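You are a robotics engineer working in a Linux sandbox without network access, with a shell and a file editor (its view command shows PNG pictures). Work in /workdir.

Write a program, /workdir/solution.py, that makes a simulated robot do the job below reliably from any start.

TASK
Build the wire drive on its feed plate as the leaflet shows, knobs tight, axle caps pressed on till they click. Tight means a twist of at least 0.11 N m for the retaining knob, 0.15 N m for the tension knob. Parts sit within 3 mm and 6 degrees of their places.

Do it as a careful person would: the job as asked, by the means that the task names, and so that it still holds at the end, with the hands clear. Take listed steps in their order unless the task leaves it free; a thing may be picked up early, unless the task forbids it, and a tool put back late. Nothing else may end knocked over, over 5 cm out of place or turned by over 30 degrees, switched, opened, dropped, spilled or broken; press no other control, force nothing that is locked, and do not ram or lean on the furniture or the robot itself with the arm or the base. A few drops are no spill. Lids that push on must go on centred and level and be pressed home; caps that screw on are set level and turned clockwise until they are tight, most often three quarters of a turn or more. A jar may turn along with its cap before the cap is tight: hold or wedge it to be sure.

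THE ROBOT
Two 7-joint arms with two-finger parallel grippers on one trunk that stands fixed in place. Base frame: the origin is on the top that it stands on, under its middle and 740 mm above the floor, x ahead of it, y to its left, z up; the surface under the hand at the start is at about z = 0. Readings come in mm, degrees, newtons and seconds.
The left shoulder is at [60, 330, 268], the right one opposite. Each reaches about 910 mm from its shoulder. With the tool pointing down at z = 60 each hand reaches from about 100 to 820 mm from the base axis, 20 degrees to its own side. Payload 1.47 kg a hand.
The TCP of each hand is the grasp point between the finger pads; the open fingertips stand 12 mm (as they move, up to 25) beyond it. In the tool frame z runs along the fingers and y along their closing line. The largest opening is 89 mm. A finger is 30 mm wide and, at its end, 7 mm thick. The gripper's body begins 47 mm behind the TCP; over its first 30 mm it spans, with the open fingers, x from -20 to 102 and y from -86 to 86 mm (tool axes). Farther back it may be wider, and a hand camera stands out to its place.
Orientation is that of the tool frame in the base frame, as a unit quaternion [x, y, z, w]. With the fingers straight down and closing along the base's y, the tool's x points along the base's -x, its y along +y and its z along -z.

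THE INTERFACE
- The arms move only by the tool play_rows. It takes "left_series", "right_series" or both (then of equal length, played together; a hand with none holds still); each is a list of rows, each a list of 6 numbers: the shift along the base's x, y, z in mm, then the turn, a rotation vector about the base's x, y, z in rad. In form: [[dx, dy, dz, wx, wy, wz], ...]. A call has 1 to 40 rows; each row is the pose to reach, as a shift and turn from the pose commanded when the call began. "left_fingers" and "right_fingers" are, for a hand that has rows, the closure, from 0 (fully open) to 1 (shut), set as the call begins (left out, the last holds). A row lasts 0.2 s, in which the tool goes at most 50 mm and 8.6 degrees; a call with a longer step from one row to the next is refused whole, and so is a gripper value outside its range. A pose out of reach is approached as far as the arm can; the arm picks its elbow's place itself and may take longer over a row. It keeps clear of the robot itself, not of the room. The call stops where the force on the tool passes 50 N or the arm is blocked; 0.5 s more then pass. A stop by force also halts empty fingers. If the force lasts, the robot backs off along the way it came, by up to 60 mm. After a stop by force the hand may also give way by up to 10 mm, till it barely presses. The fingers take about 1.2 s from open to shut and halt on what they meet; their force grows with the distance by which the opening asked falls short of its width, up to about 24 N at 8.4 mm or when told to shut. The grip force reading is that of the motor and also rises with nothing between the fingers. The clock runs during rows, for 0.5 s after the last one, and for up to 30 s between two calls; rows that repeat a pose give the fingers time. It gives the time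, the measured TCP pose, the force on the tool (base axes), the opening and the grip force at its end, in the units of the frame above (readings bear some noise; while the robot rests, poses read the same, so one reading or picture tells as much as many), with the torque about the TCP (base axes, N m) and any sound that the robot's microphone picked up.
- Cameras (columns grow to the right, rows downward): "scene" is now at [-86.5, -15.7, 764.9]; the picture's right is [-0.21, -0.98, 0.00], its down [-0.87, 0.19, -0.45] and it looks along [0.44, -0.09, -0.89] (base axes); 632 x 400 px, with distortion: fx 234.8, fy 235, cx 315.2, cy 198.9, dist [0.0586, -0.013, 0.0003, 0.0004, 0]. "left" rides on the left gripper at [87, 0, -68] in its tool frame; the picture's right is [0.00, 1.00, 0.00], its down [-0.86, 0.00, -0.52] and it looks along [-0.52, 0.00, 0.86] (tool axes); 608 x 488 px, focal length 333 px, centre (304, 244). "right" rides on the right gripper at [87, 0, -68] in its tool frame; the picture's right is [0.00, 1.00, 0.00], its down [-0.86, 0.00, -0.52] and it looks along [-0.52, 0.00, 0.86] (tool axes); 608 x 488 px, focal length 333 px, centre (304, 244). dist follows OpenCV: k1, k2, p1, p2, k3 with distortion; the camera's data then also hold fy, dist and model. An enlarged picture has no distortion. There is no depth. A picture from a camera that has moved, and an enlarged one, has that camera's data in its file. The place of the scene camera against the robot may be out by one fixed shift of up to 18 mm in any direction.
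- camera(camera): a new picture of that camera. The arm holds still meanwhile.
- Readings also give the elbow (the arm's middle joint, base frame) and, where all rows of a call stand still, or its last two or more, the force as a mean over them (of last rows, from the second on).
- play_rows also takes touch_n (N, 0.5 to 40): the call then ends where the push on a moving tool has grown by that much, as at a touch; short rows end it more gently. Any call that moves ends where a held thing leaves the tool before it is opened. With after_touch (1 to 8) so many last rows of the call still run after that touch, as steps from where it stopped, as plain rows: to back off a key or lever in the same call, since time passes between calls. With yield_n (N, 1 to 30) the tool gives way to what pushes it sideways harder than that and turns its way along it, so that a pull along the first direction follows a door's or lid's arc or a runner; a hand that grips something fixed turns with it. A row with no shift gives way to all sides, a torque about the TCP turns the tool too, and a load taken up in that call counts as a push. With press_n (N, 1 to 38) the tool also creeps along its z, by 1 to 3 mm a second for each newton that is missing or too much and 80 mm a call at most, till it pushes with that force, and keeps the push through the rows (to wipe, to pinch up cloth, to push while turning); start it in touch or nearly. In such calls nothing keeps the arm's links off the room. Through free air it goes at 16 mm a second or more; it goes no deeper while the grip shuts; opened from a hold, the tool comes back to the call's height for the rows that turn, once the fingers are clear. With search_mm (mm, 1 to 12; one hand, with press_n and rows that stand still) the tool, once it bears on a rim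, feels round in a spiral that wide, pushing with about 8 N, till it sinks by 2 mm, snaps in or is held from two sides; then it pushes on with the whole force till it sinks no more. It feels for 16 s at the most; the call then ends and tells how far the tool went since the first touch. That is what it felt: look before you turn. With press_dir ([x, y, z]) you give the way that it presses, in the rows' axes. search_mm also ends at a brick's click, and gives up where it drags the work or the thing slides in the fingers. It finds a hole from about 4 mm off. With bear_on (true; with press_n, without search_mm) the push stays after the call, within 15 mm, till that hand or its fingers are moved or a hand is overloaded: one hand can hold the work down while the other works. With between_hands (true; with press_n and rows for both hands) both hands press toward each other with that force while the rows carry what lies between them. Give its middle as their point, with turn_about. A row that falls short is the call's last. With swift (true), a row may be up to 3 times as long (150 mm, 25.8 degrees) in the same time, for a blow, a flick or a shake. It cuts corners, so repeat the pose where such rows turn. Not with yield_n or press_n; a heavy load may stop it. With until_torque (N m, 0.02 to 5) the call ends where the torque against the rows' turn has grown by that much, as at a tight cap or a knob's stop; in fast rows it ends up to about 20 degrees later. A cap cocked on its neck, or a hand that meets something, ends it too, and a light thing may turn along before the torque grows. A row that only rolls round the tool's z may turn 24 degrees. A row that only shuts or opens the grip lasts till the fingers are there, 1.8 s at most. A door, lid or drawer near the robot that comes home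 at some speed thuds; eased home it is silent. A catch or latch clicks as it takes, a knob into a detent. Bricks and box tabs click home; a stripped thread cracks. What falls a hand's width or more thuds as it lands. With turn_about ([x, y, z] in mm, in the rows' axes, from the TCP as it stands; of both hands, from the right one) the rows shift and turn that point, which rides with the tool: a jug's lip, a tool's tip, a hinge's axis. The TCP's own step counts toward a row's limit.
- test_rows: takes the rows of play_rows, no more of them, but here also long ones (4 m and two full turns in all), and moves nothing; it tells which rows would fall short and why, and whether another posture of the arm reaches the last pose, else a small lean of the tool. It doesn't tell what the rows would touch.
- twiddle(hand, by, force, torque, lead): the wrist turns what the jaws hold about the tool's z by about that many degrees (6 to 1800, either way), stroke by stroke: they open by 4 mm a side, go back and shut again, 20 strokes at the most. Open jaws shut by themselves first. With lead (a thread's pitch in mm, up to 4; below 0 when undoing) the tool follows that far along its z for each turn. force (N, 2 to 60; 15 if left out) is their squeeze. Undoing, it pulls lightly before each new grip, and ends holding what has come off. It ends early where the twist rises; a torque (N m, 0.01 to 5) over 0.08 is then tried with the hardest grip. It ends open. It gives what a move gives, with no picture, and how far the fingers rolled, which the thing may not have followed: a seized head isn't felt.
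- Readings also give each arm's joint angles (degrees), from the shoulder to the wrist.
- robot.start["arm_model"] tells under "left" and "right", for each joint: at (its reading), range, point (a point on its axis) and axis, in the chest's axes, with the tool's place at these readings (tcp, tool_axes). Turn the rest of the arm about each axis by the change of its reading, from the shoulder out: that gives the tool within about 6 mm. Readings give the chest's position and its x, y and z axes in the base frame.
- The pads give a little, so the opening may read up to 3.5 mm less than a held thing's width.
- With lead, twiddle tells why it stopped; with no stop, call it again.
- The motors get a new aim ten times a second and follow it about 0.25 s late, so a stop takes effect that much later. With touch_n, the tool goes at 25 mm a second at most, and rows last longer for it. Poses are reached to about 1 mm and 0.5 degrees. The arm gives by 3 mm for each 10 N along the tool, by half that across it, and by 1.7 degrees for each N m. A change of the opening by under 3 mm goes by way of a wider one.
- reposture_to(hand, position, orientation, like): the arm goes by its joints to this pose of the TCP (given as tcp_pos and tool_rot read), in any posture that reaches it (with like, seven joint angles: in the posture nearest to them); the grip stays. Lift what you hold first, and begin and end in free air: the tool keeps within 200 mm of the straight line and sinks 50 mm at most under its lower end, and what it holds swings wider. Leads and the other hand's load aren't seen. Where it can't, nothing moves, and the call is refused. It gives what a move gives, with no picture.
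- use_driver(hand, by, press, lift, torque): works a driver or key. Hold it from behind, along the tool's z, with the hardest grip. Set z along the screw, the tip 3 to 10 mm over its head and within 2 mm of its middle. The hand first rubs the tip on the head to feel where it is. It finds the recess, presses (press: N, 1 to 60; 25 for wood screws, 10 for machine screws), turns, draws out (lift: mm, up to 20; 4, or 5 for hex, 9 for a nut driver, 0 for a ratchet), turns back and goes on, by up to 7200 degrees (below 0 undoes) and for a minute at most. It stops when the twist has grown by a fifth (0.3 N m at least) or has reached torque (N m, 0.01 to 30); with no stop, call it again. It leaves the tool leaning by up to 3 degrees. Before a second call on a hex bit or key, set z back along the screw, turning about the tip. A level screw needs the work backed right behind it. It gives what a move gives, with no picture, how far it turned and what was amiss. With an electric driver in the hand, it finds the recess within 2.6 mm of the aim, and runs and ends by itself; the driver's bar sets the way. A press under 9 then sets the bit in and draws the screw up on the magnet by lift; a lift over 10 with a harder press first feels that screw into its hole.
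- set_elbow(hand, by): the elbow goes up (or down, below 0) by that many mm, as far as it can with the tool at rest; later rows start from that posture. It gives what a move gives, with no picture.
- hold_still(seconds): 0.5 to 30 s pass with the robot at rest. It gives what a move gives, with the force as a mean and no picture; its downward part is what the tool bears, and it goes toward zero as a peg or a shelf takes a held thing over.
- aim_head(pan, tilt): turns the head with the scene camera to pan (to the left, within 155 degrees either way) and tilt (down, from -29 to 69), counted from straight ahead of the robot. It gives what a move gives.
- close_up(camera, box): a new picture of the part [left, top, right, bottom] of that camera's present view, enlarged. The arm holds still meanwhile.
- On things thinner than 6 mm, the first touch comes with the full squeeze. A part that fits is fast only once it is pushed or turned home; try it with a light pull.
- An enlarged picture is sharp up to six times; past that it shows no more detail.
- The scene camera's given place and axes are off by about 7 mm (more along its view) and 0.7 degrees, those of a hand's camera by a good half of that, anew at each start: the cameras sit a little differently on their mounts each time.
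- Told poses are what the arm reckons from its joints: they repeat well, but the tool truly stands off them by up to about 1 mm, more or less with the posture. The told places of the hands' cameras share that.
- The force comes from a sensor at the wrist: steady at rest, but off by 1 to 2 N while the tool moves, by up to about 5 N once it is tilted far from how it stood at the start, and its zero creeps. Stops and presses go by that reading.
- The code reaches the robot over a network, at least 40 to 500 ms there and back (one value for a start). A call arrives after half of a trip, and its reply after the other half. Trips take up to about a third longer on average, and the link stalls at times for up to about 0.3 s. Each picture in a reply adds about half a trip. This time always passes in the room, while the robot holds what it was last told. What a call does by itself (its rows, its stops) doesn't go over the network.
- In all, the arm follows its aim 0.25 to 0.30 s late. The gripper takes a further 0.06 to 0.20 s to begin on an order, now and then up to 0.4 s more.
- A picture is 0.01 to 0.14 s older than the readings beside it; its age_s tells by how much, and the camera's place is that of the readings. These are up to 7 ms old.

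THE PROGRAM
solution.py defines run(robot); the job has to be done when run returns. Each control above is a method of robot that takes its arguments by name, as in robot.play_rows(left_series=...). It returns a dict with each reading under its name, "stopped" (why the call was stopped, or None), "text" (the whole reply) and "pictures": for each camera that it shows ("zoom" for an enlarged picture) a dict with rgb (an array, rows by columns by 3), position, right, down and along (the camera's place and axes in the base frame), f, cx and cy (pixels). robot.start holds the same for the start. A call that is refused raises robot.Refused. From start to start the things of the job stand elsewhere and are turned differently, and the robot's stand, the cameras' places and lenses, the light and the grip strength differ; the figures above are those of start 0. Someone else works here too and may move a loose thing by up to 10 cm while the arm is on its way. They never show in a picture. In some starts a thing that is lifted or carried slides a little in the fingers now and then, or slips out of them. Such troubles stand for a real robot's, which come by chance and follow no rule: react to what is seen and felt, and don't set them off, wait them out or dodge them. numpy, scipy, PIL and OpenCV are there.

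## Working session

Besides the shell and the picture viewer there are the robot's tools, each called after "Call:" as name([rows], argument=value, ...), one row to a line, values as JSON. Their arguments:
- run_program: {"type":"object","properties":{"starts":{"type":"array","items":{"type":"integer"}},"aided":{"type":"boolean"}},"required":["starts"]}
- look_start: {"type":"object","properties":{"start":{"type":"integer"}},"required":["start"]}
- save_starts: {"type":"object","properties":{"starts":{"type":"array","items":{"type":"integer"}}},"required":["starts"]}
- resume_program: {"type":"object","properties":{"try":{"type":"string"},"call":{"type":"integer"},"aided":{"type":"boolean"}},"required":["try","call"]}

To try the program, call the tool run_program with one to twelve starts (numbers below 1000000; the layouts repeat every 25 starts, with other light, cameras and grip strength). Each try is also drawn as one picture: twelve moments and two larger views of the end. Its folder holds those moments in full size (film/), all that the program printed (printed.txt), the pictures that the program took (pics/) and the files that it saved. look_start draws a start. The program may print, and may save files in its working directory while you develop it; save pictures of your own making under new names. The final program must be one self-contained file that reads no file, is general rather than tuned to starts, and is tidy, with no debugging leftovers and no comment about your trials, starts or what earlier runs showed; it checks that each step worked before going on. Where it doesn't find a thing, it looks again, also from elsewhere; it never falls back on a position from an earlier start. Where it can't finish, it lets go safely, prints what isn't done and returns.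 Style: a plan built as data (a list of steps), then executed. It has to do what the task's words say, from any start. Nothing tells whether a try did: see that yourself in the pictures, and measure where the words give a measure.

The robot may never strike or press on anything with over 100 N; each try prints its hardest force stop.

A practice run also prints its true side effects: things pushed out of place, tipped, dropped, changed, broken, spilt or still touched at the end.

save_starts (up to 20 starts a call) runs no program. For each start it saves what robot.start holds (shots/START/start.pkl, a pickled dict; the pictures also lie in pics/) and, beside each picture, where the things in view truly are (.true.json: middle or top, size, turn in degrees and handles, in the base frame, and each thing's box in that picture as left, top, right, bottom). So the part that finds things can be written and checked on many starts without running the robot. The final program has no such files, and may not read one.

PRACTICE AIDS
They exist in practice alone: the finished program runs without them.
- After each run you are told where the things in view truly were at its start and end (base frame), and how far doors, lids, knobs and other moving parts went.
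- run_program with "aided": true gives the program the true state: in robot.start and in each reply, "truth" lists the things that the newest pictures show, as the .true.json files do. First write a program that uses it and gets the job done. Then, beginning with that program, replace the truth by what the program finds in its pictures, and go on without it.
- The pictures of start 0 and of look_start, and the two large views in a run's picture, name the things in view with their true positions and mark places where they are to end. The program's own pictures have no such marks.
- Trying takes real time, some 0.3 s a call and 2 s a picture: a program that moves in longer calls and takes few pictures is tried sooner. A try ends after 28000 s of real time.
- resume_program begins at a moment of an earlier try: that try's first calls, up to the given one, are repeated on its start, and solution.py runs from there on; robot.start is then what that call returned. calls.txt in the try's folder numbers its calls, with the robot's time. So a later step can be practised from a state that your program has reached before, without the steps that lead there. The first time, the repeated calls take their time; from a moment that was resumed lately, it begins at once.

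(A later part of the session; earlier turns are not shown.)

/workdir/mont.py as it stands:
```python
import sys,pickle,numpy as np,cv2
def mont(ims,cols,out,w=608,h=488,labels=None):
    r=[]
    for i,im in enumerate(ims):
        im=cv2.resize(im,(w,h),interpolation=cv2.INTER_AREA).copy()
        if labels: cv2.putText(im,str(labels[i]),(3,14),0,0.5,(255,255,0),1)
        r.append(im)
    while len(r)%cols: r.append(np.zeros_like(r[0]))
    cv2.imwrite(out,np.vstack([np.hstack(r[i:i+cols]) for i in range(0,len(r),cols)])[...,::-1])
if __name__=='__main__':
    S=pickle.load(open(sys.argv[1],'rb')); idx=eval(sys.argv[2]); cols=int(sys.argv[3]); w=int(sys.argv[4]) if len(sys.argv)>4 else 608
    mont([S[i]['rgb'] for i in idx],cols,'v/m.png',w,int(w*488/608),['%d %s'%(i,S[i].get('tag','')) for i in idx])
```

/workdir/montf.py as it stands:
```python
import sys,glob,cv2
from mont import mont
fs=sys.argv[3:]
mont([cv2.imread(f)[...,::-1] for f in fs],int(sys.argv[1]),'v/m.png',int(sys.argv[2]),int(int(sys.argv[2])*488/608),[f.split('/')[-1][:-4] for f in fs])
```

```bash
cd /workdir && cat src/20_parts.py src/30_find.py
```

```text
# ---------------------------------------------------------------- the kit
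# A part's own frame lies in its underside, on the axis by which it is fitted, with z up.

class Shape:
    """Solids that stand on the plane z = 0."""
    solids: list

    def corners(self):
        return [solid.corners() for solid in self.solids]

    def middle(self):
        return (np.vstack(self.corners).min(0) + np.vstack(self.corners).max(0)) / 2

    @property
    def height(self):
        return 2 * self.middle[2]


@dataclass(eq=False)
class Kind(Shape):
    name: str
    count: int
    period: float          # the turn after which it looks the same; 0 for round parts
    edges: np.ndarray      # the borders of its top faces
    patches: list          # points, with a weight for each colour that may show there; glare makes a top paler
    solids: list

    @property
    def whole(self):
        return self


def ring(radius, z):
    return circle(radius, z)[::2, 0]


def grid(x0, x1, y0, y1, z):
    return np.array([(x, y, z) for x in np.linspace(x0, x1, 5) for y in np.linspace(y0, y1, 3)])


def guide(name, period, noses, top, side):
    return Kind(name, 1, period, rectangle(-7.1, 7.1, -5.1, 5.1, 36, 0.8),
                [(grid(-4, 4, -2, 2, 36), top), (np.linspace((0, 0, 3), (0, 0, 18), 8), side)],
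                [box(-8, 8, -6, 6, 0, 36), box(*noses, -3, 3, 15, 21)])


BLACK, BRASS = {DARK: 1, LIGHT: 0.5}, {YELLOW: 1, LIGHT: 0.85}
LEVER = Kind("pressure lever", 2, 360,
             np.concatenate([rectangle(-35.8, 41.2, -8.1, 8.1, 10), circle(4.3, 10, hole=True),
                             circle(3.5, 10, -26, hole=True), circle(3.7, 34, 31.1)]),
             [(grid(-18, -8, -4, 4, 10), {RED: 1})], [box(-37.8, 43.2, -10, 10, 0, 10), post(5, 10, 34, 31.1)])
INLET = guide("inlet guide", 360, (0, 24), {ORANGE: 1, YELLOW: 0.7, WOOD: 0.7, OTHER: 0.7}, {ORANGE: 1, RED: 0.5})
CENTRE = guide("centre guide", 180, (-13, 13), {LIGHT: 1}, {LIGHT: 1, DARK: 1, WOOD: 1, OTHER: 1})
OUTLET = guide("outlet guide", 360, (0, 24), BRASS, {YELLOW: 1, LIGHT: 0.3, ORANGE: 0.3})
GEAR = Kind("carrier gear", 2, 0, np.concatenate([circle(18, 10), circle(5.8, 10, hole=True)]),
            [(ring(12, 10), BLACK)], [post(19.5, 0, 10)])
PINION = Kind("motor pinion", 1, 0, np.concatenate([circle(8.95, 25), circle(4.35, 25, hole=True)]),
              [(ring(6.7, 25), {LIGHT: 1})], [post(16.5, 0, 10), post(9, 10, 25)])
DRIVE_ROLLER = Kind("drive roller", 2, 0, np.concatenate([circle(19.4, 16), circle(5.8, 16, hole=True)]),
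                    [(ring(11.5, 16), BRASS)], [post(20, 0, 16)])
PRESSURE_ROLLER = Kind("pressure roller", 2, 0,
                       np.concatenate([circle(19.4, 16), circle(13.9, 16, hole=True), circle(8, 16)]),
                       [(ring(16.7, 16), {LIGHT: 1, DARK: 0.9})], [post(20, 0, 16)])
CAP = Kind("axle cap", 2, 0, circle(8, 14), [(ring(4, 14), {GREEN: 1})], [post(9, 0, 14)])
RETAINING_KNOB = Kind("retaining knob", 2, 0, circle(12.7, 16), [(ring(7, 16), BLACK)], [post(13.5, 0, 16)])
TENSION_KNOB = Kind("tension knob", 2, 0, circle(10.1, 40), [(ring(5, 40), {BLUE: 1, LIGHT: 0.3, OTHER: 0.3})],
                    [post(8, 0, 22), post(12, 22, 40)])
GUARD = Kind("gear guard", 1, 360,
             np.concatenate([rectangle(-40, 40, -8, 8, 30), circle(4.3, 30, -30, hole=True),
                             circle(4.3, 30, 30, hole=True), line((12, 11), (12, 37.8), 29.5),
                             line((12, 37.8), (-12, 37.8), 29.5), line((-12, 37.8), (-12, 11), 29.5)]),
             [(grid(-18, 18, -4, 4, 30), {YELLOW: 1, LIGHT: 0.6})],
             [box(-42, 42, -10, 10, 0, 30), box(-12, 12, 10, 38, 27, 29.5)])
KINDS = [LEVER, INLET, CENTRE, OUTLET, GEAR, PINION, DRIVE_ROLLER, PRESSURE_ROLLER, CAP, RETAINING_KNOB,
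         TENSION_KNOB, GUARD]
NOSED = (INLET, OUTLET)    # their tops look the same either way round

# The plate's frame lies in the middle of its top: x runs to TO TORCH, y to the motor.
PLATE_HEIGHT = 50.0
SHAFT, MOTOR_SHAFT, PIVOT, STUD, GUARD_PIN = (32, -1.6), (0, -20), (63.1, 39.8), (89.1, 39.8), (30, -51)
AXLE, WIRE_LINE, OUTER_SOCKET = (32, 39.8), 19.3, 75.0
PINS = [(side * x, y, height, radius, top)
        for (x, y), height, radius, top in ((SHAFT, 36.2, 3, 1.95), (PIVOT, 15.7, 4, 2.75), (STUD, 21.8, 3, 1.9),
                                            (GUARD_PIN, 17.7, 4, 2.75))
        for side in (-1, 1)] + [(*MOTOR_SHAFT, 19.6, 4, 2.75)]
PLATE_RIM = rectangle(-109.9, 109.9, -62.9, 62.9, 0, 3)
PLATE_OUTLINE = np.concatenate([PLATE_RIM] + [circle(5, 0.4, x, -53, hole=True) for x in (-100, 100)])
PLATE_EDGES = np.concatenate([PLATE_OUTLINE] + [circle(top, height, x, y) for x, y, height, _, top in PINS])
UNDER_PLATE = box(-112, 112, -65, 65, -PLATE_HEIGHT, 0)      # its rim overhangs the pedestal
MOTOR = post(20.5, 40, 140).at(frame((0, 0, -29)) @ turn("x", -90))
PLATE_SOLIDS = ([box(-112, 112, -65, 65, -9, 0), box(-65, 65, -40, 40, -PLATE_HEIGHT, -9),
                 box(-86, 86, -41, 41, -PLATE_HEIGHT, -44), MOTOR]
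                + [post(radius, 0, height, x, y) for x, y, height, radius, _ in PINS]
                + [post(5, 0, 25.5, side * SHAFT[0], SHAFT[1]) for side in (-1, 1)]
                + [box(x - 11, x + 11, WIRE_LINE - 9, WIRE_LINE + 9, 0, 10) for x in (-OUTER_SOCKET, 0, OUTER_SOCKET)])


# The leaflet's frame lies in the middle of its foot, with y leading away behind it.
LEAFLET_HALF_WIDTH = 213.0
LEAFLET_SOLIDS = [box(-LEAFLET_HALF_WIDTH, LEAFLET_HALF_WIDTH, 0, 305, -8, 0).at(turn("x", 60)),
                  box(-LEAFLET_HALF_WIDTH, LEAFLET_HALF_WIDTH, 40, 170, 0, 70)]
SHOULDERS = {"left": np.array([60.0, 330.0]), "right": np.array([60.0, -330.0])}
ROBOT_SOLIDS = ([post(radius, 0, top, *place) for place in SHOULDERS.values() for radius, top in ((64, 12), (50, 330))]
                + [post(51, 0, 60), box(-90, 35, -28, 28, 0, 330)])
KEEP_OUT = ([post(radius, low, high, x + ahead, y) for x, y in SHOULDERS.values()
             for radius, low, high, ahead in ((69, 37, 90, 13.5), (66, 90, 345, 4))] + ROBOT_SOLIDS[-2:])


# ---------------------------------------------------------------- finding things

@dataclass(eq=False)
class Part:
    kind: Shape            # its kind, or how it lies if it has fallen over
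    pose: np.ndarray
    score: float = 0.0
    nose: float = 0.0      # the evidence that a guide points the way that its pose says

    @property
    def solids(self):
        return placed(self.kind.solids, self.pose)

    @property
    def place(self):
        return self.pose[:3, 3]

    @property
    def middle(self):
        return apply(self.pose, self.kind.middle)

    @property
    def marks(self):
        """The points by which it is measured."""
        return apply(self.pose, self.kind.edges[:, 0] if self.upright else np.vstack(self.kind.corners))

    @property
    def upright(self):
        return self.kind is self.kind.whole

    @property
    def oriented(self):
        return self.kind not in NOSED or self.nose > 0.6


def blobs(view, mask, z, smallest, largest):
    """The middle, at height z, and the radius of each patch of the mask whose area in mm2 is in this range."""
    count, _, stats, middles = cv2.connectedComponentsWithStats(mask.astype(np.uint8))
    for index in range(1, count):
        middle = view.on_level(middles[index], z)
        scale = view.scale(middle)
        if smallest < stats[index, cv2.CC_STAT_AREA] / scale ** 2 < largest and scale > 0.45:
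            yield middle, max(stats[index, 2:4]) / scale / 2


def find_plate(views):
    """The plate's pose from its outline and its two screws, or None."""
    best = (None, 0.5)
    for view in views:
        grey = np.isin(view.colours, (LIGHT, DARK)) & ~view.silhouette(view.fingers + ROBOT_SOLIDS)
        grey = cv2.morphologyEx(grey.astype(np.uint8), cv2.MORPH_OPEN, np.ones((9, 9)))
        for middle, _ in blobs(view, grey, PLATE_HEIGHT, 9000, 45000):
            pose, _ = search_edges(view, PLATE_OUTLINE, [flat(*middle, yaw) for yaw in range(-180, 0, 3)], 45, 0.5)
            for flip in (0, 180):
                start = pose @ turn("z", flip)
                for span, radius in ((4, 12), (1, 4)):
                    turns = [start @ turn("z", a) for a in np.linspace(-span, span, 7)]
                    start, score = search_edges(view, PLATE_EDGES, turns, radius)
                screws = apply(start, [(-100, -53, 2), (100, -53, 2)])
                score += 0.1 * (view.colour_at(screws) == DARK)[view.sees(screws)].sum()
                if score > best[1]:
                    best = (start, score)
    return best[0]


class Bench:
    """A map of where bare wood has been seen."""
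    CELL, ORIGIN, SHAPE = 4.0, np.array([-100.0, -1000.0]), (250, 500)

    def __init__(self):
        self.cells = np.stack(np.meshgrid(*map(np.arange, self.SHAPE), indexing="ij"), -1) * self.CELL + self.ORIGIN
        self.wood = np.zeros(self.SHAPE, bool)

    def add(self, view):
        bare = cv2.erode((view.colours == WOOD).astype(np.uint8), np.ones((3, 3))).astype(np.float32)
        pixels = view.project(np.dstack([self.cells, np.zeros(self.SHAPE)]))
        self.wood |= view.inside(pixels) & (view.sample(pixels, bare) > 0.5)

    def bare(self, points):
        index = np.clip(np.round((points[..., :2] - self.ORIGIN) / self.CELL).astype(int), 0, np.array(self.SHAPE) - 1)
        return self.wood[index[..., 0], index[..., 1]]

    def find_leaflet(self, plate):
        """The leaflet's foot: a straight border of the wood, somewhere behind the plate."""
        along = np.linspace(-1, 1, 22) * (LEAFLET_HALF_WIDTH - 8)
        covered = [(x, y, 0) for x in along for y in (5, 15)]
        free = ([(x, y, 0) for x in along for y in (-5, -15)]
                + [(side * (LEAFLET_HALF_WIDTH + x), 6, 0) for side in (-1, 1) for x in (8, 16, 24, 32)])
        places = apply(plate, [(x, y, 0) for x in range(-200, 201, 5) for y in range(150, 451, 3)])[:, :2]
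        best = (-np.inf, None)
        for yaw in yaw_of(plate) + np.arange(-30, 30.1, 1.0):
            front, back = (self.bare(places[:, None] + apply(turn("z", yaw), p)[:, :2]).sum(1) for p in (free, covered))
            index = (front - back).argmax()
            best = max(best, (front[index] - back[index], flat(*places[index], 0, yaw)), key=lambda pair: pair[0])
        return best[1] if best[0] > 0.4 * len(free) else None


def turnings(kind, pose, step=5.0):
    """The part's poses at all distinct turns about the middle of its top."""
    middle = frame(kind.edges[:, 0].mean(0) * (1, 1, 0))
    period = 180 if kind in NOSED else kind.period
    return [pose @ middle @ turn("z", yaw) @ np.linalg.inv(middle) for yaw in np.arange(0, max(period, 1), step)]


def colour_share(view, kind, pose, solids=()):
    """How well the colours that show on a part in this pose suit its kind."""
    share = 1.0
    for index, (points, weights) in enumerate(kind.patches):
        points = apply(pose, points)
        colours = view.colour_at(points)[view.sees(points, solids)]
        share *= np.mean([weights.get(colour, 0.0) for colour in colours]) if len(colours) else 0.8 * bool(index)
    return float(share)


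def on_wood(view, part):
    """Whether bare bench shows round the part."""
    points = apply(part.pose, ring(np.abs(part.kind.edges[:, 0, :2]).max() + 14, 0))
    return (view.colour_at(points) == WOOD).mean() > 0.15


def nose_evidence(view, part, solids):
    """Up to 1 where a guide's nose shows on the side on which its pose has it, down to -1 for the other side."""
    body = [box(-10, 10, -8, 8, -1, 37).at(part.pose)]
    bright = np.isin(view.colours, (ORANGE, YELLOW)) & ~view.silhouette(body)
    bright = cv2.dilate(bright.astype(np.uint8), np.ones(2 * [2 * int(2.5 * view.scale(part.place)) + 1]))
    shares = []
    for side in (1, -1):
        points = apply(part.pose, [(side * x, 0, 18) for x in range(12, 23)])
        points = points[view.sees(points, solids + body)]
        if len(points) < 4:
            return 0.0
        shares.append(view.sample(view.project(points), bright).mean())
    return shares[0] - shares[1]


def orient(part, views, solids):
    """Turns a guide's pose to the side on which these views, with those before them, show its nose."""
    for view in views if part.kind in NOSED else ():
        rating = rate(view, part, solids, 5.0)
        part.nose += nose_evidence(view, rating, solids) if rating and rating.score > 0.4 else 0.0
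    if part.nose < 0:
        part.pose, part.nose = part.pose @ turn("z", 180), -part.nose


def rate(view, part, solids, radius, turns=(0,)):
    """The part's best pose nearby in this view with its score, or None where too little of it is in view."""
    kind = part.kind
    seen = view.sees(apply(part.pose, kind.edges[:, 0]), solids)
    if seen.mean() < 0.45 or view.scale(part.place) < 0.55:
        return None
    pose, score = search_edges(view, kind.edges[seen], [part.pose @ turn("z", a) for a in turns], radius)
    return Part(kind, pose, score * colour_share(view, kind, pose, solids))


def candidates(view, solids):
    """Upright parts that patches of colour in this view might be."""
    free = ~view.silhouette(view.fingers + solids)
    for kind in KINDS:
        top = kind.edges[:, 0].mean(0)
        size = np.ptp(kind.edges[:, 0, :2], axis=0)
        for colour in (colour for colour, weight in kind.patches[0][1].items() if weight > 0.8):
            mask = (view.colours == colour) & free
            for middle, radius in blobs(view, mask, top[2], 0.2 * size.prod(), 6 * size.prod() + 900):
                pose, score = search_edges(view, kind.edges, turnings(kind, frame(middle - top)),
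                                           max(8.0, radius - size.min() / 4))
                part = Part(kind, pose, score * colour_share(view, kind, pose, solids))
                if part.score > 0.35 and on_wood(view, part) and distance(solids, raised(pose, 5)[None, :3, 3])[0] > 4:
                    yield part


def overlap(a, b):
    def probes(part):
        return np.vstack([[solid.pose[:3, 3], *solid.skin(4.0)] for solid in part.solids])

    return np.linalg.norm(a.place - b.place) < 100 and min(distance(a.solids, probes(b)).min(),
                                                           distance(b.solids, probes(a)).min()) < -1.5


def find_parts(views, solids, region):
    """The upright loose parts that these views agree on, the surest first."""
    guesses = []
    found = [part for view in views for part in candidates(view, solids) if region(part.place)]
    for part in sorted(found, key=lambda part: -part.score):
        if not any(other.kind is part.kind and np.linalg.norm(other.place - part.place) < 6 for other in guesses):
            guesses.append(part)
    for part in guesses:
        ratings = [rating for view in views if (rating := rate(view, part, solids, 4.0))]
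        scores = sorted((rating.score for rating in ratings), reverse=True)[:max(2, len(ratings) * 2 // 3)]
        part.score = (1 + 0.1 * np.log(len(part.kind.edges) / 40)) * sum(scores) / (len(scores) + 0.15)
    parts = []
    for part in sorted(guesses, key=lambda part: -part.score):
        if part.score > 0.45 and not any(overlap(part, other) for other in parts):
            view = max(views, key=lambda view: view.scale(part.place) * view.sees(part.marks, solids).mean() ** 2)
            pose, share = measure(view, part.kind.edges, part.pose, lying_flat(part.kind, 2), solids,
                                  3, (-4, -2, 0, 2, 4))
            parts.append(Part(part.kind, pose if share > 0.5 else part.pose, part.score))
    return parts


# ---------------------------------------------------------------- measuring things

def lying_flat(kind, doubt):
    """The doubt in the pose of a part that stands on a level surface."""
    return doubt, doubt, 0, 0, 0, 3.0 if kind.period else 0


def measure(view, edges, pose, spread, solids=(), radius=0.0, turns=(0,), reaches=(1.8, 1.2, 0.8, 0.6)):
    """Fits the pose of a thing that is roughly known. Gives it with the share of its visible edges that agree.

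    `spread` is the doubt in its three shifts and three turns, along the axes of the base.
    """
    edges = edges[view.sees(apply(pose, edges[:, 0]), solids)]
    if len(edges) < 8:
        return pose, 0.0
    if radius:
        pose, _ = search_edges(view, edges, [pose @ turn("z", a) for a in turns], radius, 2.5)
    middle = frame(apply(pose, edges[:, 0].mean(0)))

    def adjusted(values):
        return middle @ twist(values) @ np.linalg.inv(middle) @ pose

    values, (confirmed,) = fit_edges([(view, lambda x: (moved(adjusted(x), edges), None))], np.zeros(6),
                                     np.maximum(spread, 1e-3), reaches)
    return adjusted(values), float(confirmed.mean())


def calibrate(views, plate):
    """The camera's mount and the plate's pose, from views of the bare plate from several sides. Or None."""
    marks, sightings = np.array([(x, y, z) for x in (-100, 100) for y in (-60, 60) for z in (0, 20)]), []
    for view in views:
        solids = placed(PLATE_SOLIDS, plate)
        edges = PLATE_EDGES[view.sees(apply(plate, PLATE_EDGES[:, 0]), solids)]
        pose, _ = max((search_edges(view, edges, [raised(plate, z) @ turn("z", a) for a in np.arange(-2, 2.1)], 20, 1.0)
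                       for z in range(-12, 13, 4)), key=lambda pair: pair[1])
        for model, reaches in ((PLATE_RIM, (7, 6, 5, 4, 3)), (PLATE_EDGES, (2.5, 1.8, 1.2))):
            pose, share = measure(view, model, pose, (4, 4, 4, 0.7, 0.7, 1), placed(PLATE_SOLIDS, pose),
                                  reaches=reaches)
        if share > 0.55:
            edges = PLATE_EDGES[view.sees(apply(pose, PLATE_EDGES[:, 0]), placed(PLATE_SOLIDS, pose))]
            sightings.append((view, edges, view.project(apply(pose, marks))))
    if len(sightings) < 3:
        return None

    def plate_of(x):
        return plate @ flat(x[6], x[7], 0, x[8])

    spread = np.array([5, 5, 7, 0.6, 0.6, 0.6, 10, 10, 2])
    rough = least_squares(lambda x: np.concatenate(
        [(view.project(apply(plate_of(x), marks), x[:6]) - pixels).ravel() for view, _, pixels in sightings]
        + [x / spread]),
        np.zeros(9), loss="soft_l1").x
    x, confirmed = fit_edges([(view, lambda x, edges=edges: (moved(plate_of(x), edges), x[:6]))
                              for view, edges, _ in sightings], rough, spread, (3, 2.5, 1.8, 1.2, 1.0))
    return (x[:6], plate_of(x)) if np.concatenate(confirmed).mean() > 0.55 else None
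```

```bash
cd /workdir && cat src/35_fallen.py; cat dev_tail.py dev_main.py dev_res.py build.sh
```

```text
# ---------------------------------------------------------------- parts that have fallen over

@dataclass(eq=False)
class Lie(Shape):
    """A way in which a part may lie on the bench. A turn about its y axis brings the part nearer to upright."""
    whole: Kind
    tilt: float            # from upright
    least_turn: float      # that makes it drop into its next lie
    spin: float = 0.0      # about its own axis, before the tilt
    next_tilt: float = 0.0

    def __post_init__(self):
        tilted = turn("y", -self.tilt) @ turn("z", self.spin)
        points = apply(tilted, np.vstack(self.whole.corners))
        self.rest = frame((-(points[:, 0].min() + points[:, 0].max()) / 2, 0, -points[:, 2].min())) @ tilted
        self.solids = placed(self.whole.solids, self.rest)
        self.name = self.whole.name
        self.period = 0 if self.tilt == 180 and not self.whole.period else 360

    @property
    def next(self):
        return next((lie for lie in LIES if (lie.whole, lie.spin, lie.tilt) == (self.whole, self.spin, self.next_tilt)),
                    self.whole)


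LIES = [*(Lie(LEVER, 90, 55, spin) for spin in (-90, 90)),
        *(Lie(kind, *lie) for kind in NOSED for lie in ((90, 85, 90), (90, 80, 0), (45, 40, 180))),
        Lie(CENTRE, 90, 85, 90), Lie(CENTRE, 72, 60),
        *(Lie(kind, 90, 50) for kind in (GEAR, PINION, DRIVE_ROLLER, PRESSURE_ROLLER)),
        Lie(PINION, 116, 80), Lie(PINION, 180, 50, next_tilt=116),
        Lie(CAP, 90, 55), Lie(CAP, 180, 70, next_tilt=90),
        Lie(RETAINING_KNOB, 90, 55), Lie(RETAINING_KNOB, 180, 75, next_tilt=90),
        Lie(TENSION_KNOB, 90, 85), Lie(TENSION_KNOB, 180, 70, next_tilt=90),
        Lie(GUARD, 90, 60, -90), Lie(GUARD, 180, 60, -90, next_tilt=90), Lie(GUARD, 44, 40, 90)]
BORES = {CAP: 3.5, RETAINING_KNOB: 2.5}      # these parts have the same outline either way up

GREY = {LIGHT: 1, DARK: 1, SHADE: 0.8, OTHER: 0.5, WOOD: -0.5}      # grey sides take on the colour of the wood
GOLD = {YELLOW: 1, ORANGE: 0.7, LIGHT: 0.5, OTHER: 0.3}
COATS = {LEVER: [{RED: 1, ORANGE: 0.5}, GREY], INLET: 2 * [{ORANGE: 1, RED: 0.7, YELLOW: 0.7, OTHER: 0.3}],
         CENTRE: 2 * [GREY], OUTLET: 2 * [GOLD], GEAR: [GREY], PINION: 2 * [GREY], DRIVE_ROLLER: [GOLD],
         PRESSURE_ROLLER: [GREY], CAP: [{GREEN: 1}], RETAINING_KNOB: [GREY], TENSION_KNOB: [GREY, {BLUE: 1}],
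         GUARD: 2 * [GOLD]}      # the colours of each solid of a part


class Outline:
    """Judges poses of a part of one kind by the colours that a view shows inside and just outside its outline."""

    def __init__(self, view, kind, solids):
        known = view.silhouette(view.fingers + [solid.grown(1.0) for solid in solids])
        shade = (view.colours == WOOD) & (np.log(view.smooth[..., 1] + 8) < view.camera.wood[2] - 1.1)
        self.view, self.colours = view, view.colours.copy()
        self.colours[shade], self.colours[known] = SHADE, KNOWN
        self.weights = np.zeros((1 + len(COATS[kind]), KNOWN + 1))
        for weights, coat in zip(self.weights[1:], COATS[kind]):
            weights[:] = [{OTHER: 0, WOOD: -1, KNOWN: 0, **coat}.get(colour, -0.5) for colour in range(KNOWN + 1)]
        self.weights[0] = -0.5 * (self.weights.max(0) == 1)

    def blobs(self):
        mask = cv2.morphologyEx((self.weights[0] < 0)[self.colours].astype(np.uint8), cv2.MORPH_OPEN, np.ones((5, 5)))
        return [middle for middle, _ in blobs(self.view, mask, 10, 80, 4500)]

    def judge(self, shape, pose):
        """The area in mm2 that speaks for this pose less that against it, and that of its outline in view."""
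        scale = self.view.scale(pose[:3, 3])
        points = sorted(enumerate(apply(pose, corners) for corners in shape.corners),
                        key=lambda pair: -np.linalg.norm(pair[1].mean(0) - self.view.eye))
        hulls = [(index, self.view.project(corners)) for index, corners in points]
        pixels = np.vstack([hull for _, hull in hulls])
        window = [pixels.min(0) - 3 * scale, pixels.max(0) + 3 * scale]
        low, high = np.clip(window, 0, self.colours.shape[::-1]).astype(int)
        colours = self.colours[low[1]:high[1], low[0]:high[0]]
        if not colours.size:
            return np.zeros(2)
        labels = np.zeros(colours.shape, np.uint8)
        for index, hull in hulls:
            cv2.fillConvexPoly(labels, cv2.convexHull(np.round((hull - low) * 8).astype(np.int32)), index + 1, shift=3)
        counts = np.bincount((labels * (KNOWN + 1) + colours).ravel(), minlength=self.weights.size)
        counts = counts.reshape(self.weights.shape)
        return np.array([(counts * self.weights).sum(), counts[1:, :KNOWN].sum()]) / scale ** 2


def fit_outline(outlines, shape, pose, step, last_step):
    """Shifts and turns the pose on the bench, by ever smaller steps, to where the views agree best with it.

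    Gives a part whose score is the area that speaks for it, and the share that this is of its outline.
    """
    def judged(pose):
        return (*sum(outline.judge(shape, pose) for outline in outlines), pose)

    best, pivot = judged(pose), frame(shape.middle)
    while step >= last_step:
        pose = best[-1]
        poses = [frame(step * np.array(way)) @ pose for way in ((1, 0, 0), (-1, 0, 0), (0, 1, 0), (0, -1, 0))]
        poses += [pose @ pivot @ turn("z", way * step) @ np.linalg.inv(pivot) for way in (-3, 3) if shape.period]
        better = max(map(judged, poses), key=lambda fit: fit[0])
        best, step = (better, step) if better[0] > best[0] else (best, step / 2)
    area, whole, pose = best
    return Part(shape, pose, area), area / max(whole, 100.0 * len(outlines))


def bore_evidence(view, part, solids):
    """Above 0 where a bore shows in the end of the part that its pose has at the bottom, or none in the other end."""
    kind, evidence = part.kind.whole, 0.0
    pose = part.pose if part.upright else part.pose @ part.kind.rest
    for z, outward in ((0, -1), (kind.height, 1)):
        points = [apply(pose, ring(radius, z)) for radius in (BORES[kind] / 2, BORES[kind] + 3.5)]
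        ray = view.eye - points[0].mean(0)
        facing = outward * pose[:3, 2] @ ray / np.linalg.norm(ray)
        if facing > 0.25 and view.sees(np.vstack(points), solids).all():
            inner, outer = (np.median(view.sample(view.project(spots)).sum(1)) + 10 for spots in points)
            evidence += outward * facing * np.clip(4 * (inner / outer - 0.72), -1, 1)
    return evidence


def identify(views, kind, place, solids, mistake=None):
    """How a part of this kind lies near this place, judged by its outline in these views. Or None.

    An answer that repeats the `mistake` must be clearly better than the next.
    """
    outlines, fits = [Outline(view, kind, solids) for view in views], []

    def fitted(shape, place, yaw, step, last_step):
        pose = flat(*place[:2], 0, yaw) @ frame(shape.middle * (-1, -1, 0))
        return fit_outline(outlines, shape, pose, step, last_step)

    for shape in [kind] + [lie for lie in LIES if lie.whole is kind]:
        rough = sorted((fitted(shape, place, yaw, 6, 3)[0] for yaw in range(0, shape.period or 1, 30)),
                       key=lambda part: -part.score)
        starts = [(guess.middle, yaw_of(guess.pose)) for guess in rough[:len(views)]]
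        for start in starts + [(starts[0][0], starts[0][1] + 180)] * (shape.period == 360):
            part, share = fitted(shape, *start, 2, 0.25)
            bore = np.sign(sum(bore_evidence(view, part, solids) for view in views)) if kind in BORES else 0
            again = bool(mistake) and mistake.kind is shape and np.linalg.norm(mistake.middle - part.middle) < 4
            fits.append((part.score * (1 + 0.02 * part.upright + 0.03 * bore - 0.15 * again), share, part))
    log('   IDENTIFY', kind.name, len(views), [(getattr(p.kind,'tilt',0), getattr(p.kind,'spin',0), round(yaw_of(p.pose)), round(s), round(float(q), 2)) for s, q, p in sorted(fits, key=lambda fit: -fit[0])[:5]])
    _, share, part = max(fits, key=lambda fit: fit[0])
    return Part(part.kind, part.pose, 1.0) if share > 0.5 else None


# ================= DEV
import re, pickle, os, time, sys
np.set_printoptions(suppress=True, precision=2, linewidth=200)
T0=time.time()
class Spy:
    def __init__(s, robot, n=0):
        s.r=robot; s.start=robot.start; s.Refused=robot.Refused; s.n=n; s.truth=None; s.t=0
    def __getattr__(s, name):
        def f(**kw):
            s.n+=1
            try: out=getattr(s.r,name)(**kw)
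            except s.Refused as e:
                log('REFUSED',name,e); raise
            s.t=out.get('t',s.t)
            if out.get('truth'): s.truth=out['truth']
            side=kw.get('hand') or ('left' if 'left_series' in kw else 'right')
            if name in('camera','close_up'): log(f'#{s.n}',name,kw['camera'])
            elif name=='test_rows': log(f'#{s.n}',name,re.sub(r'row \d+(, \d+)+ ','',out['text'])[:170])
            else:
                rows=kw.get(side+'_series',[])
                log(f'#{s.n} t{s.t:.0f} r{time.time()-T0:.0f}',name.replace('play_rows',''),side,len(rows),np.round(rows[-1][:3],1) if rows else '',{k:(round(v,2) if isinstance(v,float) else v) for k,v in kw.items() if 'series' not in k and k not in('position','orientation','like')},
                    '->',out.get(side+'_tcp_pos'),'F',out.get(side+'_force'),'Mz',(out.get(side+'_wrist_torque') or [0,0,0])[2],'J',' '.join(str(round(j)) for j in out.get(side+'_joint angles',[])),'w',out.get(side+'_grip_width'),(out.get('stopped') or '')[:90],
                    {k:v for k,v in out.items() if not k.startswith(('left','right','chest','head','stopped')) and k not in('t','text','stopped','pictures','truth')} or '')
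                if name not in('play_rows','reposture_to') or 'press_n' in kw or 'out of reach' in out['text'] or 'ound' in out['text']: log('   TEXT',' | '.join(l for l in out['text'].split('\n') if not l.startswith(('left_','right_','chest','head','t:','left joints allow','right joints allow'))))
            return out
        return f
LOG=None
def log(*a):
    global LOG
    if LOG is None: LOG=open('log.txt','w')
    print(*a,file=LOG,flush=True)
def pose_text(p):
    return '%s yaw %.2f tilt %s'%(p[:3,3].round(2),yaw_of(p),np.degrees(p[:2,2]).round(2))
_measure=measure
NM=[0]
def measure(view,edges,pose,spread,solids=(),*a,**k):
    out,share=_measure(view,edges,pose,spread,solids,*a,**k)
    NM[0]+=1
    m=edges[:,0].mean(0)
    log('   measure',NM[0],sys._getframe(1).f_code.co_name,'d',(apply(out,m)-apply(pose,m)).round(2),'dyaw %.2f'%wrap(yaw_of(out)-yaw_of(pose)),'tilt',np.degrees(out[:2,2]).round(2),'share %.2f'%share,'n',view.sees(apply(pose,edges[:,0]),solids).sum())
    im=view.rgb.copy(); e=edges[view.sees(apply(pose,edges[:,0]),solids)]
    for p in view.project(apply(out,e[:,0])): cv2.circle(im,(int(p[0]*16),int(p[1]*16)),18,(0,255,0),-1,cv2.LINE_AA,4)
    cv2.imwrite('m%03d.jpg'%NM[0],im[...,::-1])
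    return out,share
def save(job,spy):
    st=dict(n=spy.n,plate=job.plate,leaflet=job.leaflet,wood=job.bench.wood,active=job.arms.index(job.active),loose=[((KINDS+LIES).index(p.kind),p.pose,p.score,p.nose) for p in job.loose],done=[PLAN.index(s) for s in job.done],
            arms=[(a.camera.mount,a.camera.wood,a.plate) for a in job.arms],pics={k:{**v} for k,v in spy.start['pictures'].items()})
    pickle.dump(st,open('state%02d.pkl'%len(job.done),'wb')); log('== state',len(job.done),'call',spy.n)
def load(robot,path):
    st=pickle.load(open(path,'rb')); spy=Spy(robot,st['n']); spy.start=dict(spy.start); spy.start['pictures']=st['pics']; job=Job(spy)
    job.plate,job.leaflet,job.bench.wood=st['plate'],st['leaflet'],st['wood']
    job.loose=[Part((KINDS+LIES)[k],*r) for k,*r in st['loose']]; job.done=[PLAN[i] for i in st['done']]
    for a,(m,w,p) in zip(job.arms,st['arms']): a.camera.mount,a.camera.wood,a.plate=m,w,p
    job.active=job.arms[st.get('active',0)]
    return job,spy
_run=run
_carry=Job.carry_out
def carry_out(self,step):
    if not self.done: log('LOOSE',[(p.kind.name,p.place[:2].round().tolist(),round(p.score,2)) for p in self.loose],'plate',pose_text(self.plate),[a.plate is not None for a in self.arms],'leaflet',None if self.leaflet is None else pose_text(self.leaflet))
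    save(self,self.robot); log('=====',step.name)
    return _carry(self,step)
Job.carry_out=carry_out
_print=print
def print(*a,**k):
    if 'file' not in k: log('PRINT',*a)
    _print(*a,**k)
def run(robot):
    _run(Spy(robot)); _print('real %.0f s'%(time.time()-T0))


def run(robot):
    path,n=open('/workdir/resume.txt').read().split()
    job,spy=load(robot,'/workdir/runs/'+path)
    try:
        for step in [s for s in PLAN if s not in job.done][:int(n)]:
            job.carry_out(step)
    except (Setback, Impasse) as error:
        print(f"Stopping: {error}")
    job.stand_clear()
    _print('done',len(job.done),'real %.0f s'%(time.time()-T0))
#!/bin/bash
cd /workdir
if [ "$1" = dev ]; then cat src/*.py dev_tail.py ${2:-dev_main.py} > solution.py; else cat src/*.py | grep -v "^ *log(" > solution.py; fi
python3 -m py_compile solution.py && wc -l solution.py
```

```bash
cd /workdir && ls runs/046_start21 runs/046_start21/pics | head -80; cat runs/046_start21/printed.txt; sed -n 1,110p runs/046_start21/calls.txt | cut -c1-160
```

```text
runs/046_start21:
calls.txt
film
film.png
pics
printed.txt
solution.py

runs/046_start21/pics:
000_left.json
000_left.png
000_right.json
000_right.png
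000_scene.json
000_scene.png
008_left.json
008_left.png
010_left.json
010_left.png
013_left.json
013_left.png
015_left.json
015_left.png
023_right.json
023_right.png
025_right.json
025_right.png
028_right.json
028_right.png
030_right.json
030_right.png
040_left.json
040_left.png
042_left.json
042_left.png
045_left.json
045_left.png
047_left.json
047_left.png
057_right.json
057_right.png
060_right.json
060_right.png
062_right.json
062_right.png
065_right.json
065_right.png
074_right.json
074_right.png
076_zoom.json
076_zoom.png
081_zoom.json
081_zoom.png
084_zoom.json
084_zoom.png
089_zoom.json
089_zoom.png
092_zoom.json
092_zoom.png
097_zoom.json
097_zoom.png
101_zoom.json
101_zoom.png
105_zoom.json
105_zoom.png
109_zoom.json
109_zoom.png
114_zoom.json
114_zoom.png
126_zoom.json
126_zoom.png
130_zoom.json
130_zoom.png
132_zoom.json
132_zoom.png
138_right.json
138_right.png
140_zoom.json
140_zoom.png
144_zoom.json
step 2: pressure lever on the wire-in side: the pressure lever does not go home
step 2: pressure lever on the wire-in side: the pressure lever does not go home
step 2: pressure lever on the wire-in side: the pressure lever does not go home
step 2: pressure lever on the wire-in side: the pressure lever does not go home
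step 2: pressure lever on the wire-in side: the pressure lever does not go home
step 2: pressure lever on the wire-in side: the pressure lever does not go home
step 2: pressure lever on the wire-in side: the pressure lever does not go home
step 2: pressure lever on the wire-in side: the pressure lever does not go home
Stopping: step 2: pressure lever on the wire-in side failed 8 times
Not done: step 2: pressure lever on the wire-in side; step 2: pressure lever on the torch side; step 3: inlet guide on the wire-in side; step 3: centre guide; step 3: outlet guide on the torch side; step 4: carrier gear on the wire-in side; step 4: carrier gear on the torch side; step 4: motor pinion; step 5: drive roller on the wire-in side; step 5: drive roller on the torch side; step 6: pressure roller on the wire-in side; step 6: pressure roller on the torch side; step 7: axle cap on the wire-in side; step 7: axle cap on the torch side; step 8: retaining knob on the wire-in side; step 8: retaining knob on the torch side; step 9: tension knob on the wire-in side; step 9: tension knob on the torch side; step 10: gear guard
1 5.7 s play_rows
2 11.1 s play_rows
3 15.5 s play_rows
4 20.7 s play_rows
5 21.0 s camera
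6 23.9 s play_rows
7 24.2 s camera
8 27.1 s play_rows
9 27.4 s camera
10 30.5 s play_rows
11 30.8 s camera
12 36.6 s play_rows
13 42.0 s play_rows
14 45.6 s reposture_to
15 50.9 s play_rows
16 51.1 s camera
17 54.1 s play_rows
18 54.3 s camera
19 57.2 s play_rows
20 57.4 s camera
21 60.2 s play_rows
22 60.5 s camera
23 68.5 s play_rows
24 73.9 s play_rows
25 75.8 s reposture_to
26 81.7 s play_rows
27 87.5 s play_rows
28 87.7 s camera
29 91.3 s play_rows
30 91.6 s camera
31 95.1 s play_rows
32 95.4 s camera
33 99.0 s play_rows
34 99.2 s camera
35 100.0 s test_rows
36 106.8 s play_rows
37 113.6 s play_rows
38 115.9 s reposture_to
39 121.5 s play_rows
40 126.9 s play_rows
41 127.2 s camera
42 130.7 s play_rows
43 131.0 s camera
44 134.6 s play_rows
45 134.8 s camera
46 138.3 s play_rows
47 138.6 s camera
48 150.2 s play_rows
49 152.2 s reposture_to
50 154.2 s play_rows
51 154.4 s test_rows
52 154.7 s test_rows
53 162.9 s play_rows
54 163.2 s camera
55 165.2 s play_rows
56 165.4 s close_up
57 167.4 s play_rows
58 169.8 s play_rows
59 171.6 s play_rows
60 171.8 s close_up
61 174.4 s play_rows
62 178.2 s play_rows
63 178.5 s close_up
64 180.5 s play_rows
65 182.3 s play_rows
66 184.1 s play_rows
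67 184.4 s close_up
68 186.6 s play_rows
69 188.1 s play_rows
70 188.3 s close_up
71 190.3 s play_rows
72 192.2 s play_rows
73 193.9 s play_rows
74 194.2 s close_up
75 199.1 s play_rows
76 200.5 s play_rows
77 201.9 s play_rows
78 202.2 s close_up
79 204.6 s play_rows
80 206.0 s play_rows
81 206.2 s close_up
82 208.3 s play_rows
83 210.1 s play_rows
84 212.2 s play_rows
85 212.4 s close_up
86 217.5 s play_rows
87 218.9 s play_rows
88 220.3 s play_rows
89 220.6 s close_up
90 223.2 s play_rows
91 224.6 s play_rows
92 225.1 s test_rows
93 227.5 s play_rows
94 229.3 s play_rows
95 232.4 s play_rows
96 233.6 s play_rows
97 236.1 s play_rows
98 236.3 s test_rows
99 240.2 s play_rows
100 240.4 s close_up
101 240.8 s test_rows
102 245.2 s play_rows
103 245.5 s close_up
104 250.1 s play_rows
105 250.3 s close_up
106 255.8 s play_rows
107 256.0 s test_rows
108 256.3 s test_rows
109 261.1 s play_rows
110 261.4 s camera
```

```bash
cd /workdir && python3 montf.py 3 1800 runs/046_start21/pics/{057_right,062_right,074_right,076_zoom,081_zoom,084_zoom,089_zoom,092_zoom,097_zoom}.png; cat runs/046_start21/pics/084_zoom.json
```

```text
{"position": [291.4, -29.8, 213.0], "right": [1.0, -0.0012, -0.0017], "down": [-0.0002, -0.8559, 0.5171], "along": [-0.0021, -0.5171, -0.8559], "f": 500.4, "cx": 305.1, "cy": 195.2, "age_s": 0.028}
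```

View /workdir/v/m.png

```text
read_image /workdir/v/m.png failed: ret.returncode=1, ret.stderr=b'convert: the picture is 5400x4332 pixels; each side may be at most 4096\n'
```

```bash
cd /workdir && python3 montf.py 3 600 runs/046_start21/pics/{057_right,062_right,074_right,076_zoom,081_zoom,084_zoom,089_zoom,092_zoom,097_zoom}.png
```

```text
(no output)
```

View /workdir/v/m.png

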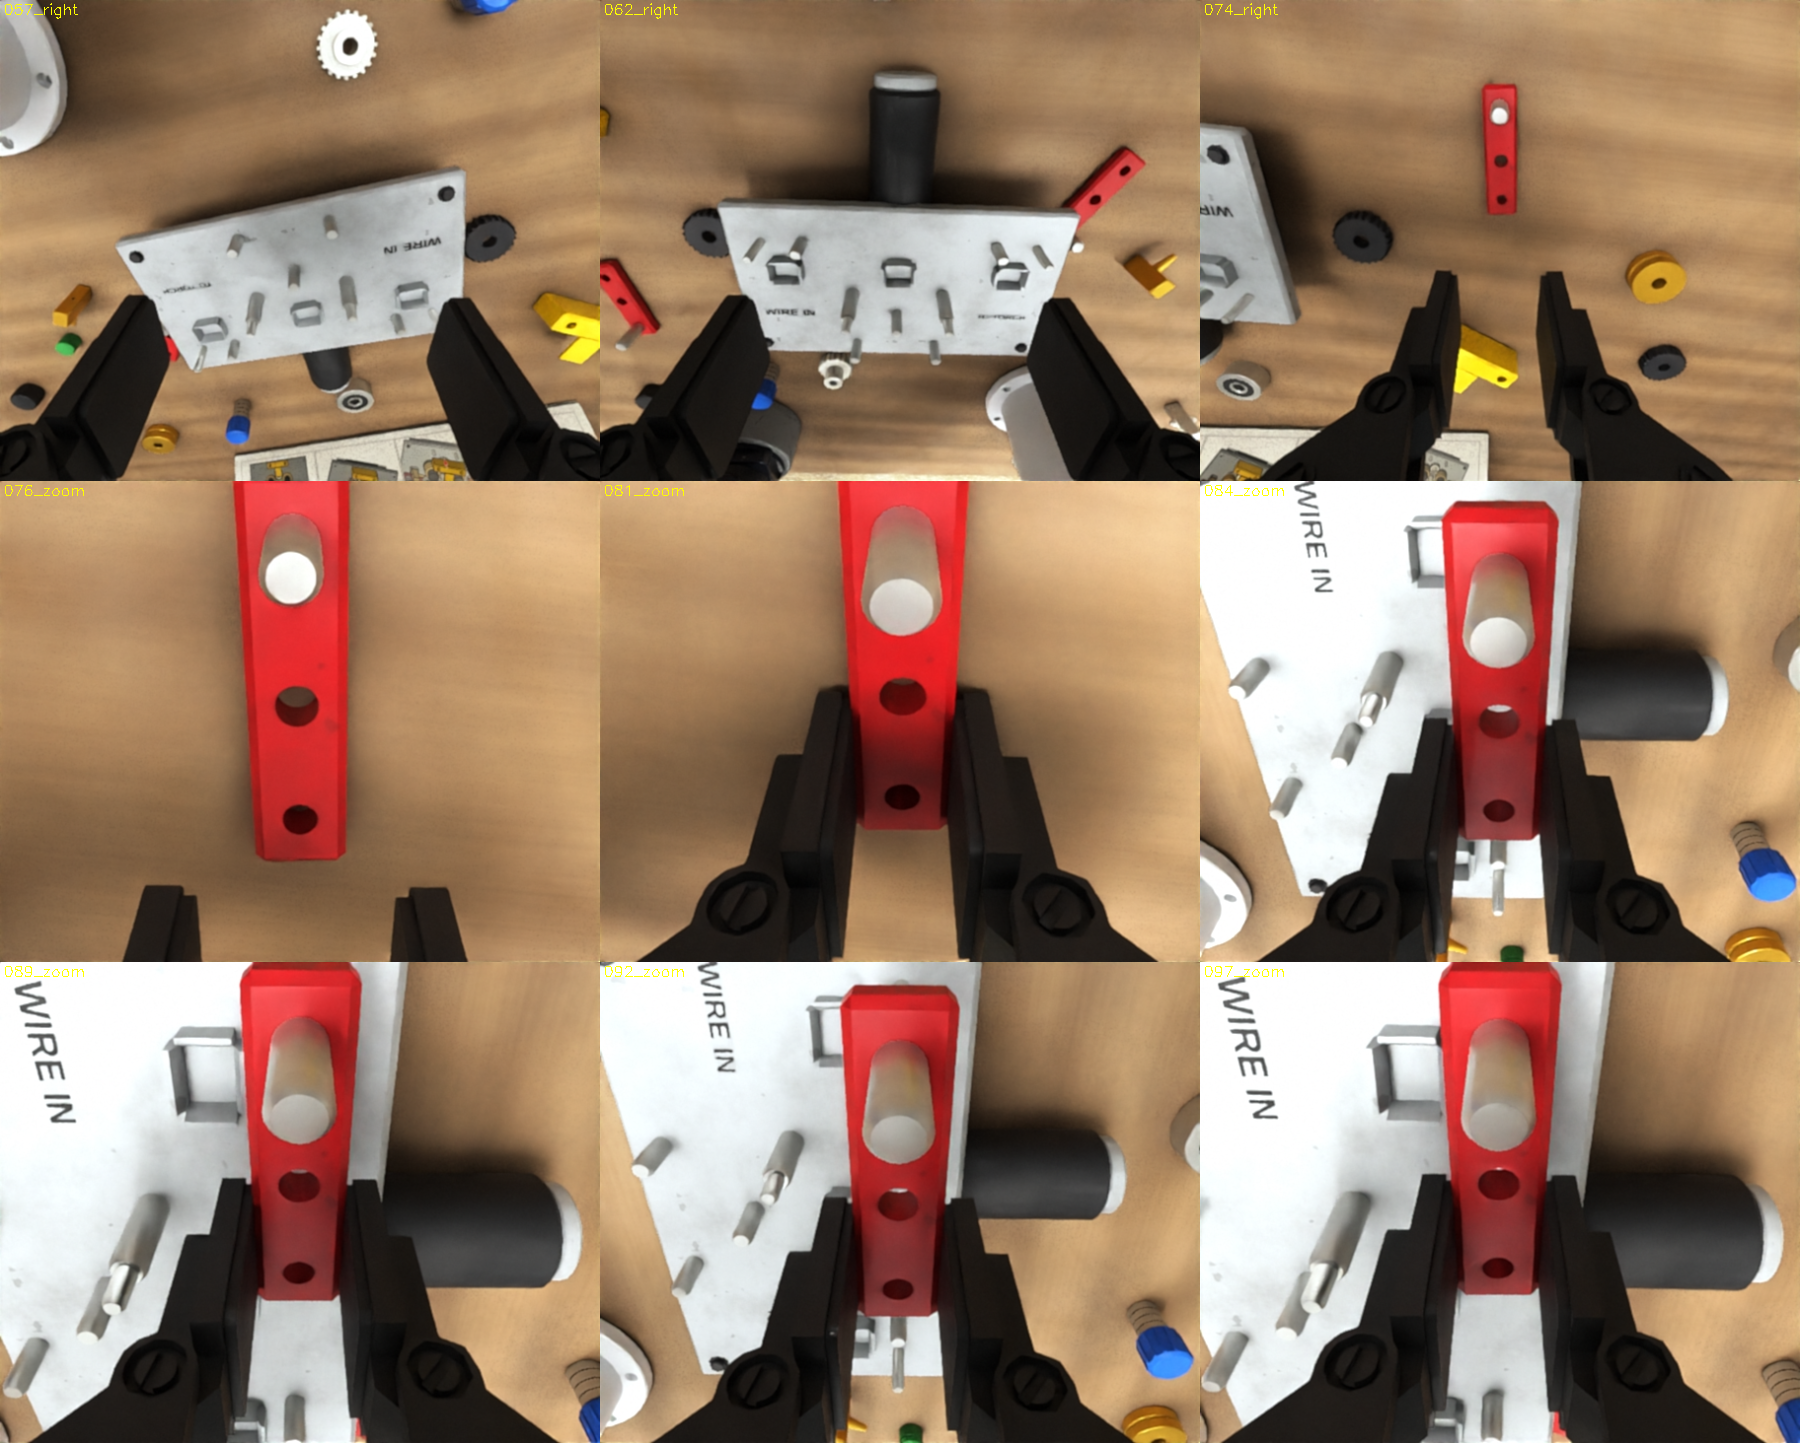

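```bash
cd /workdir; cut -c1-200 runs/046_start34/printed.txt | head -14; ls runs/046_start34/pics/*.png | tr '\n' ' ' | sed 's#runs/046_start34/pics/##g'; echo; cut -c1-200 runs/046_start37/printed.txt | head -14;  ls runs/046_start37/pics/*.png | tr '\n' ' ' | sed 's#runs/046_start37/pics/##g'
```

```text
step 2: pressure lever on the torch side: the pressure lever is not where it was
step 2: pressure lever on the torch side: the pressure lever has less room round it than it seemed
step 2: pressure lever on the torch side: the left hand was stopped: stopped in row 23 (left hand): the held thing left the tool; the commanded pose is now the measured one
step 2: pressure lever on the torch side: the pressure lever is not where it was
step 2: pressure lever on the torch side: the fingers met something beside the pressure lever
step 2: pressure lever on the torch side: the fingers met something beside the pressure lever
step 2: pressure lever on the torch side: the pressure lever is not where it was
step 2: pressure lever on the torch side: the pressure lever is not where it was
Stopping: step 2: pressure lever on the torch side failed 8 times
Not done: step 2: pressure lever on the torch side; step 3: inlet guide on the wire-in side; step 3: centre guide; step 3: outlet guide on the torch side; step 4: carrier gear on the wire-in side; ste
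000_left.png 000_right.png 000_scene.png 011_left.png 013_left.png 016_left.png 018_left.png 026_right.png 028_right.png 031_right.png 033_right.png 044_left.png 046_left.png 049_left.png 051_left.png 060_right.png 062_right.png 065_right.png 067_right.png 076_right.png 078_zoom.png 082_zoom.png 086_zoom.png 093_zoom.png 096_zoom.png 102_right.png 104_zoom.png 109_right.png 117_zoom.png 119_zoom.png 121_zoom.png 129_left.png 132_zoom.png 140_left.png 143_zoom.png 147_zoom.png 155_left.png 157_zoom.png 160_zoom.png 162_zoom.png 167_left.png 172_left.png 174_zoom.png 176_zoom.png 179_zoom.png 184_left.png 186_zoom.png 193_left.png 205_right.png 207_zoom.png 217_left.png 223_left.png 225_zoom.png 229_left.png 231_zoom.png 233_zoom.png 235_zoom.png 243_left.png 245_zoom.png 
step 2: pressure lever on the wire-in side: the right hand was stopped: stopped in row 12 (right hand): the held thing left the tool; the commanded pose is now the measured one
step 2: pressure lever on the torch side: there is no way to hold the pressure lever
step 2: pressure lever on the torch side: there is no way to hold the pressure lever
step 2: pressure lever on the torch side: there is no way to hold the pressure lever
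step 2: pressure lever on the torch side: there is no way to hold the pressure lever
step 2: pressure lever on the torch side: there is no way to hold the pressure lever
step 2: pressure lever on the torch side: there is no way to hold the pressure lever
step 2: pressure lever on the torch side: there is no way to hold the pressure lever
step 2: pressure lever on the torch side: there is no way to hold the pressure lever
Stopping: step 2: pressure lever on the torch side failed 8 times
Not done: step 2: pressure lever on the torch side; step 3: inlet guide on the wire-in side; step 3: centre guide; step 3: outlet guide on the torch side; step 4: carrier gear on the wire-in side; ste
000_left.png 000_right.png 000_scene.png 011_left.png 013_left.png 016_left.png 018_left.png 026_right.png 028_right.png 031_right.png 033_right.png 043_left.png 045_left.png 048_left.png 050_left.png 057_right.png 060_right.png 062_right.png 065_right.png 074_right.png 076_zoom.png 080_zoom.png 087_right.png 091_zoom.png 095_zoom.png 099_zoom.png 101_zoom.png 103_zoom.png 111_zoom.png 113_zoom.png 116_zoom.png 123_zoom.png 125_zoom.png 134_zoom.png 141_left.png 144_zoom.png 148_zoom.png 151_zoom.png 156_zoom.png 159_zoom.png 171_right.png 173_zoom.png 178_zoom.png 
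```

```bash
cd /workdir && python3 montf.py 4 480 runs/046_start34/pics/{129_left,140_left,143_zoom,147_zoom,155_left,157_zoom,160_zoom,162_zoom,167_left,172_left,174_zoom,176_zoom,184_left,186_zoom,205_right,207_zoom,229_left,231_zoom,243_left,245_zoom}.png
```

```text
(no output)
```

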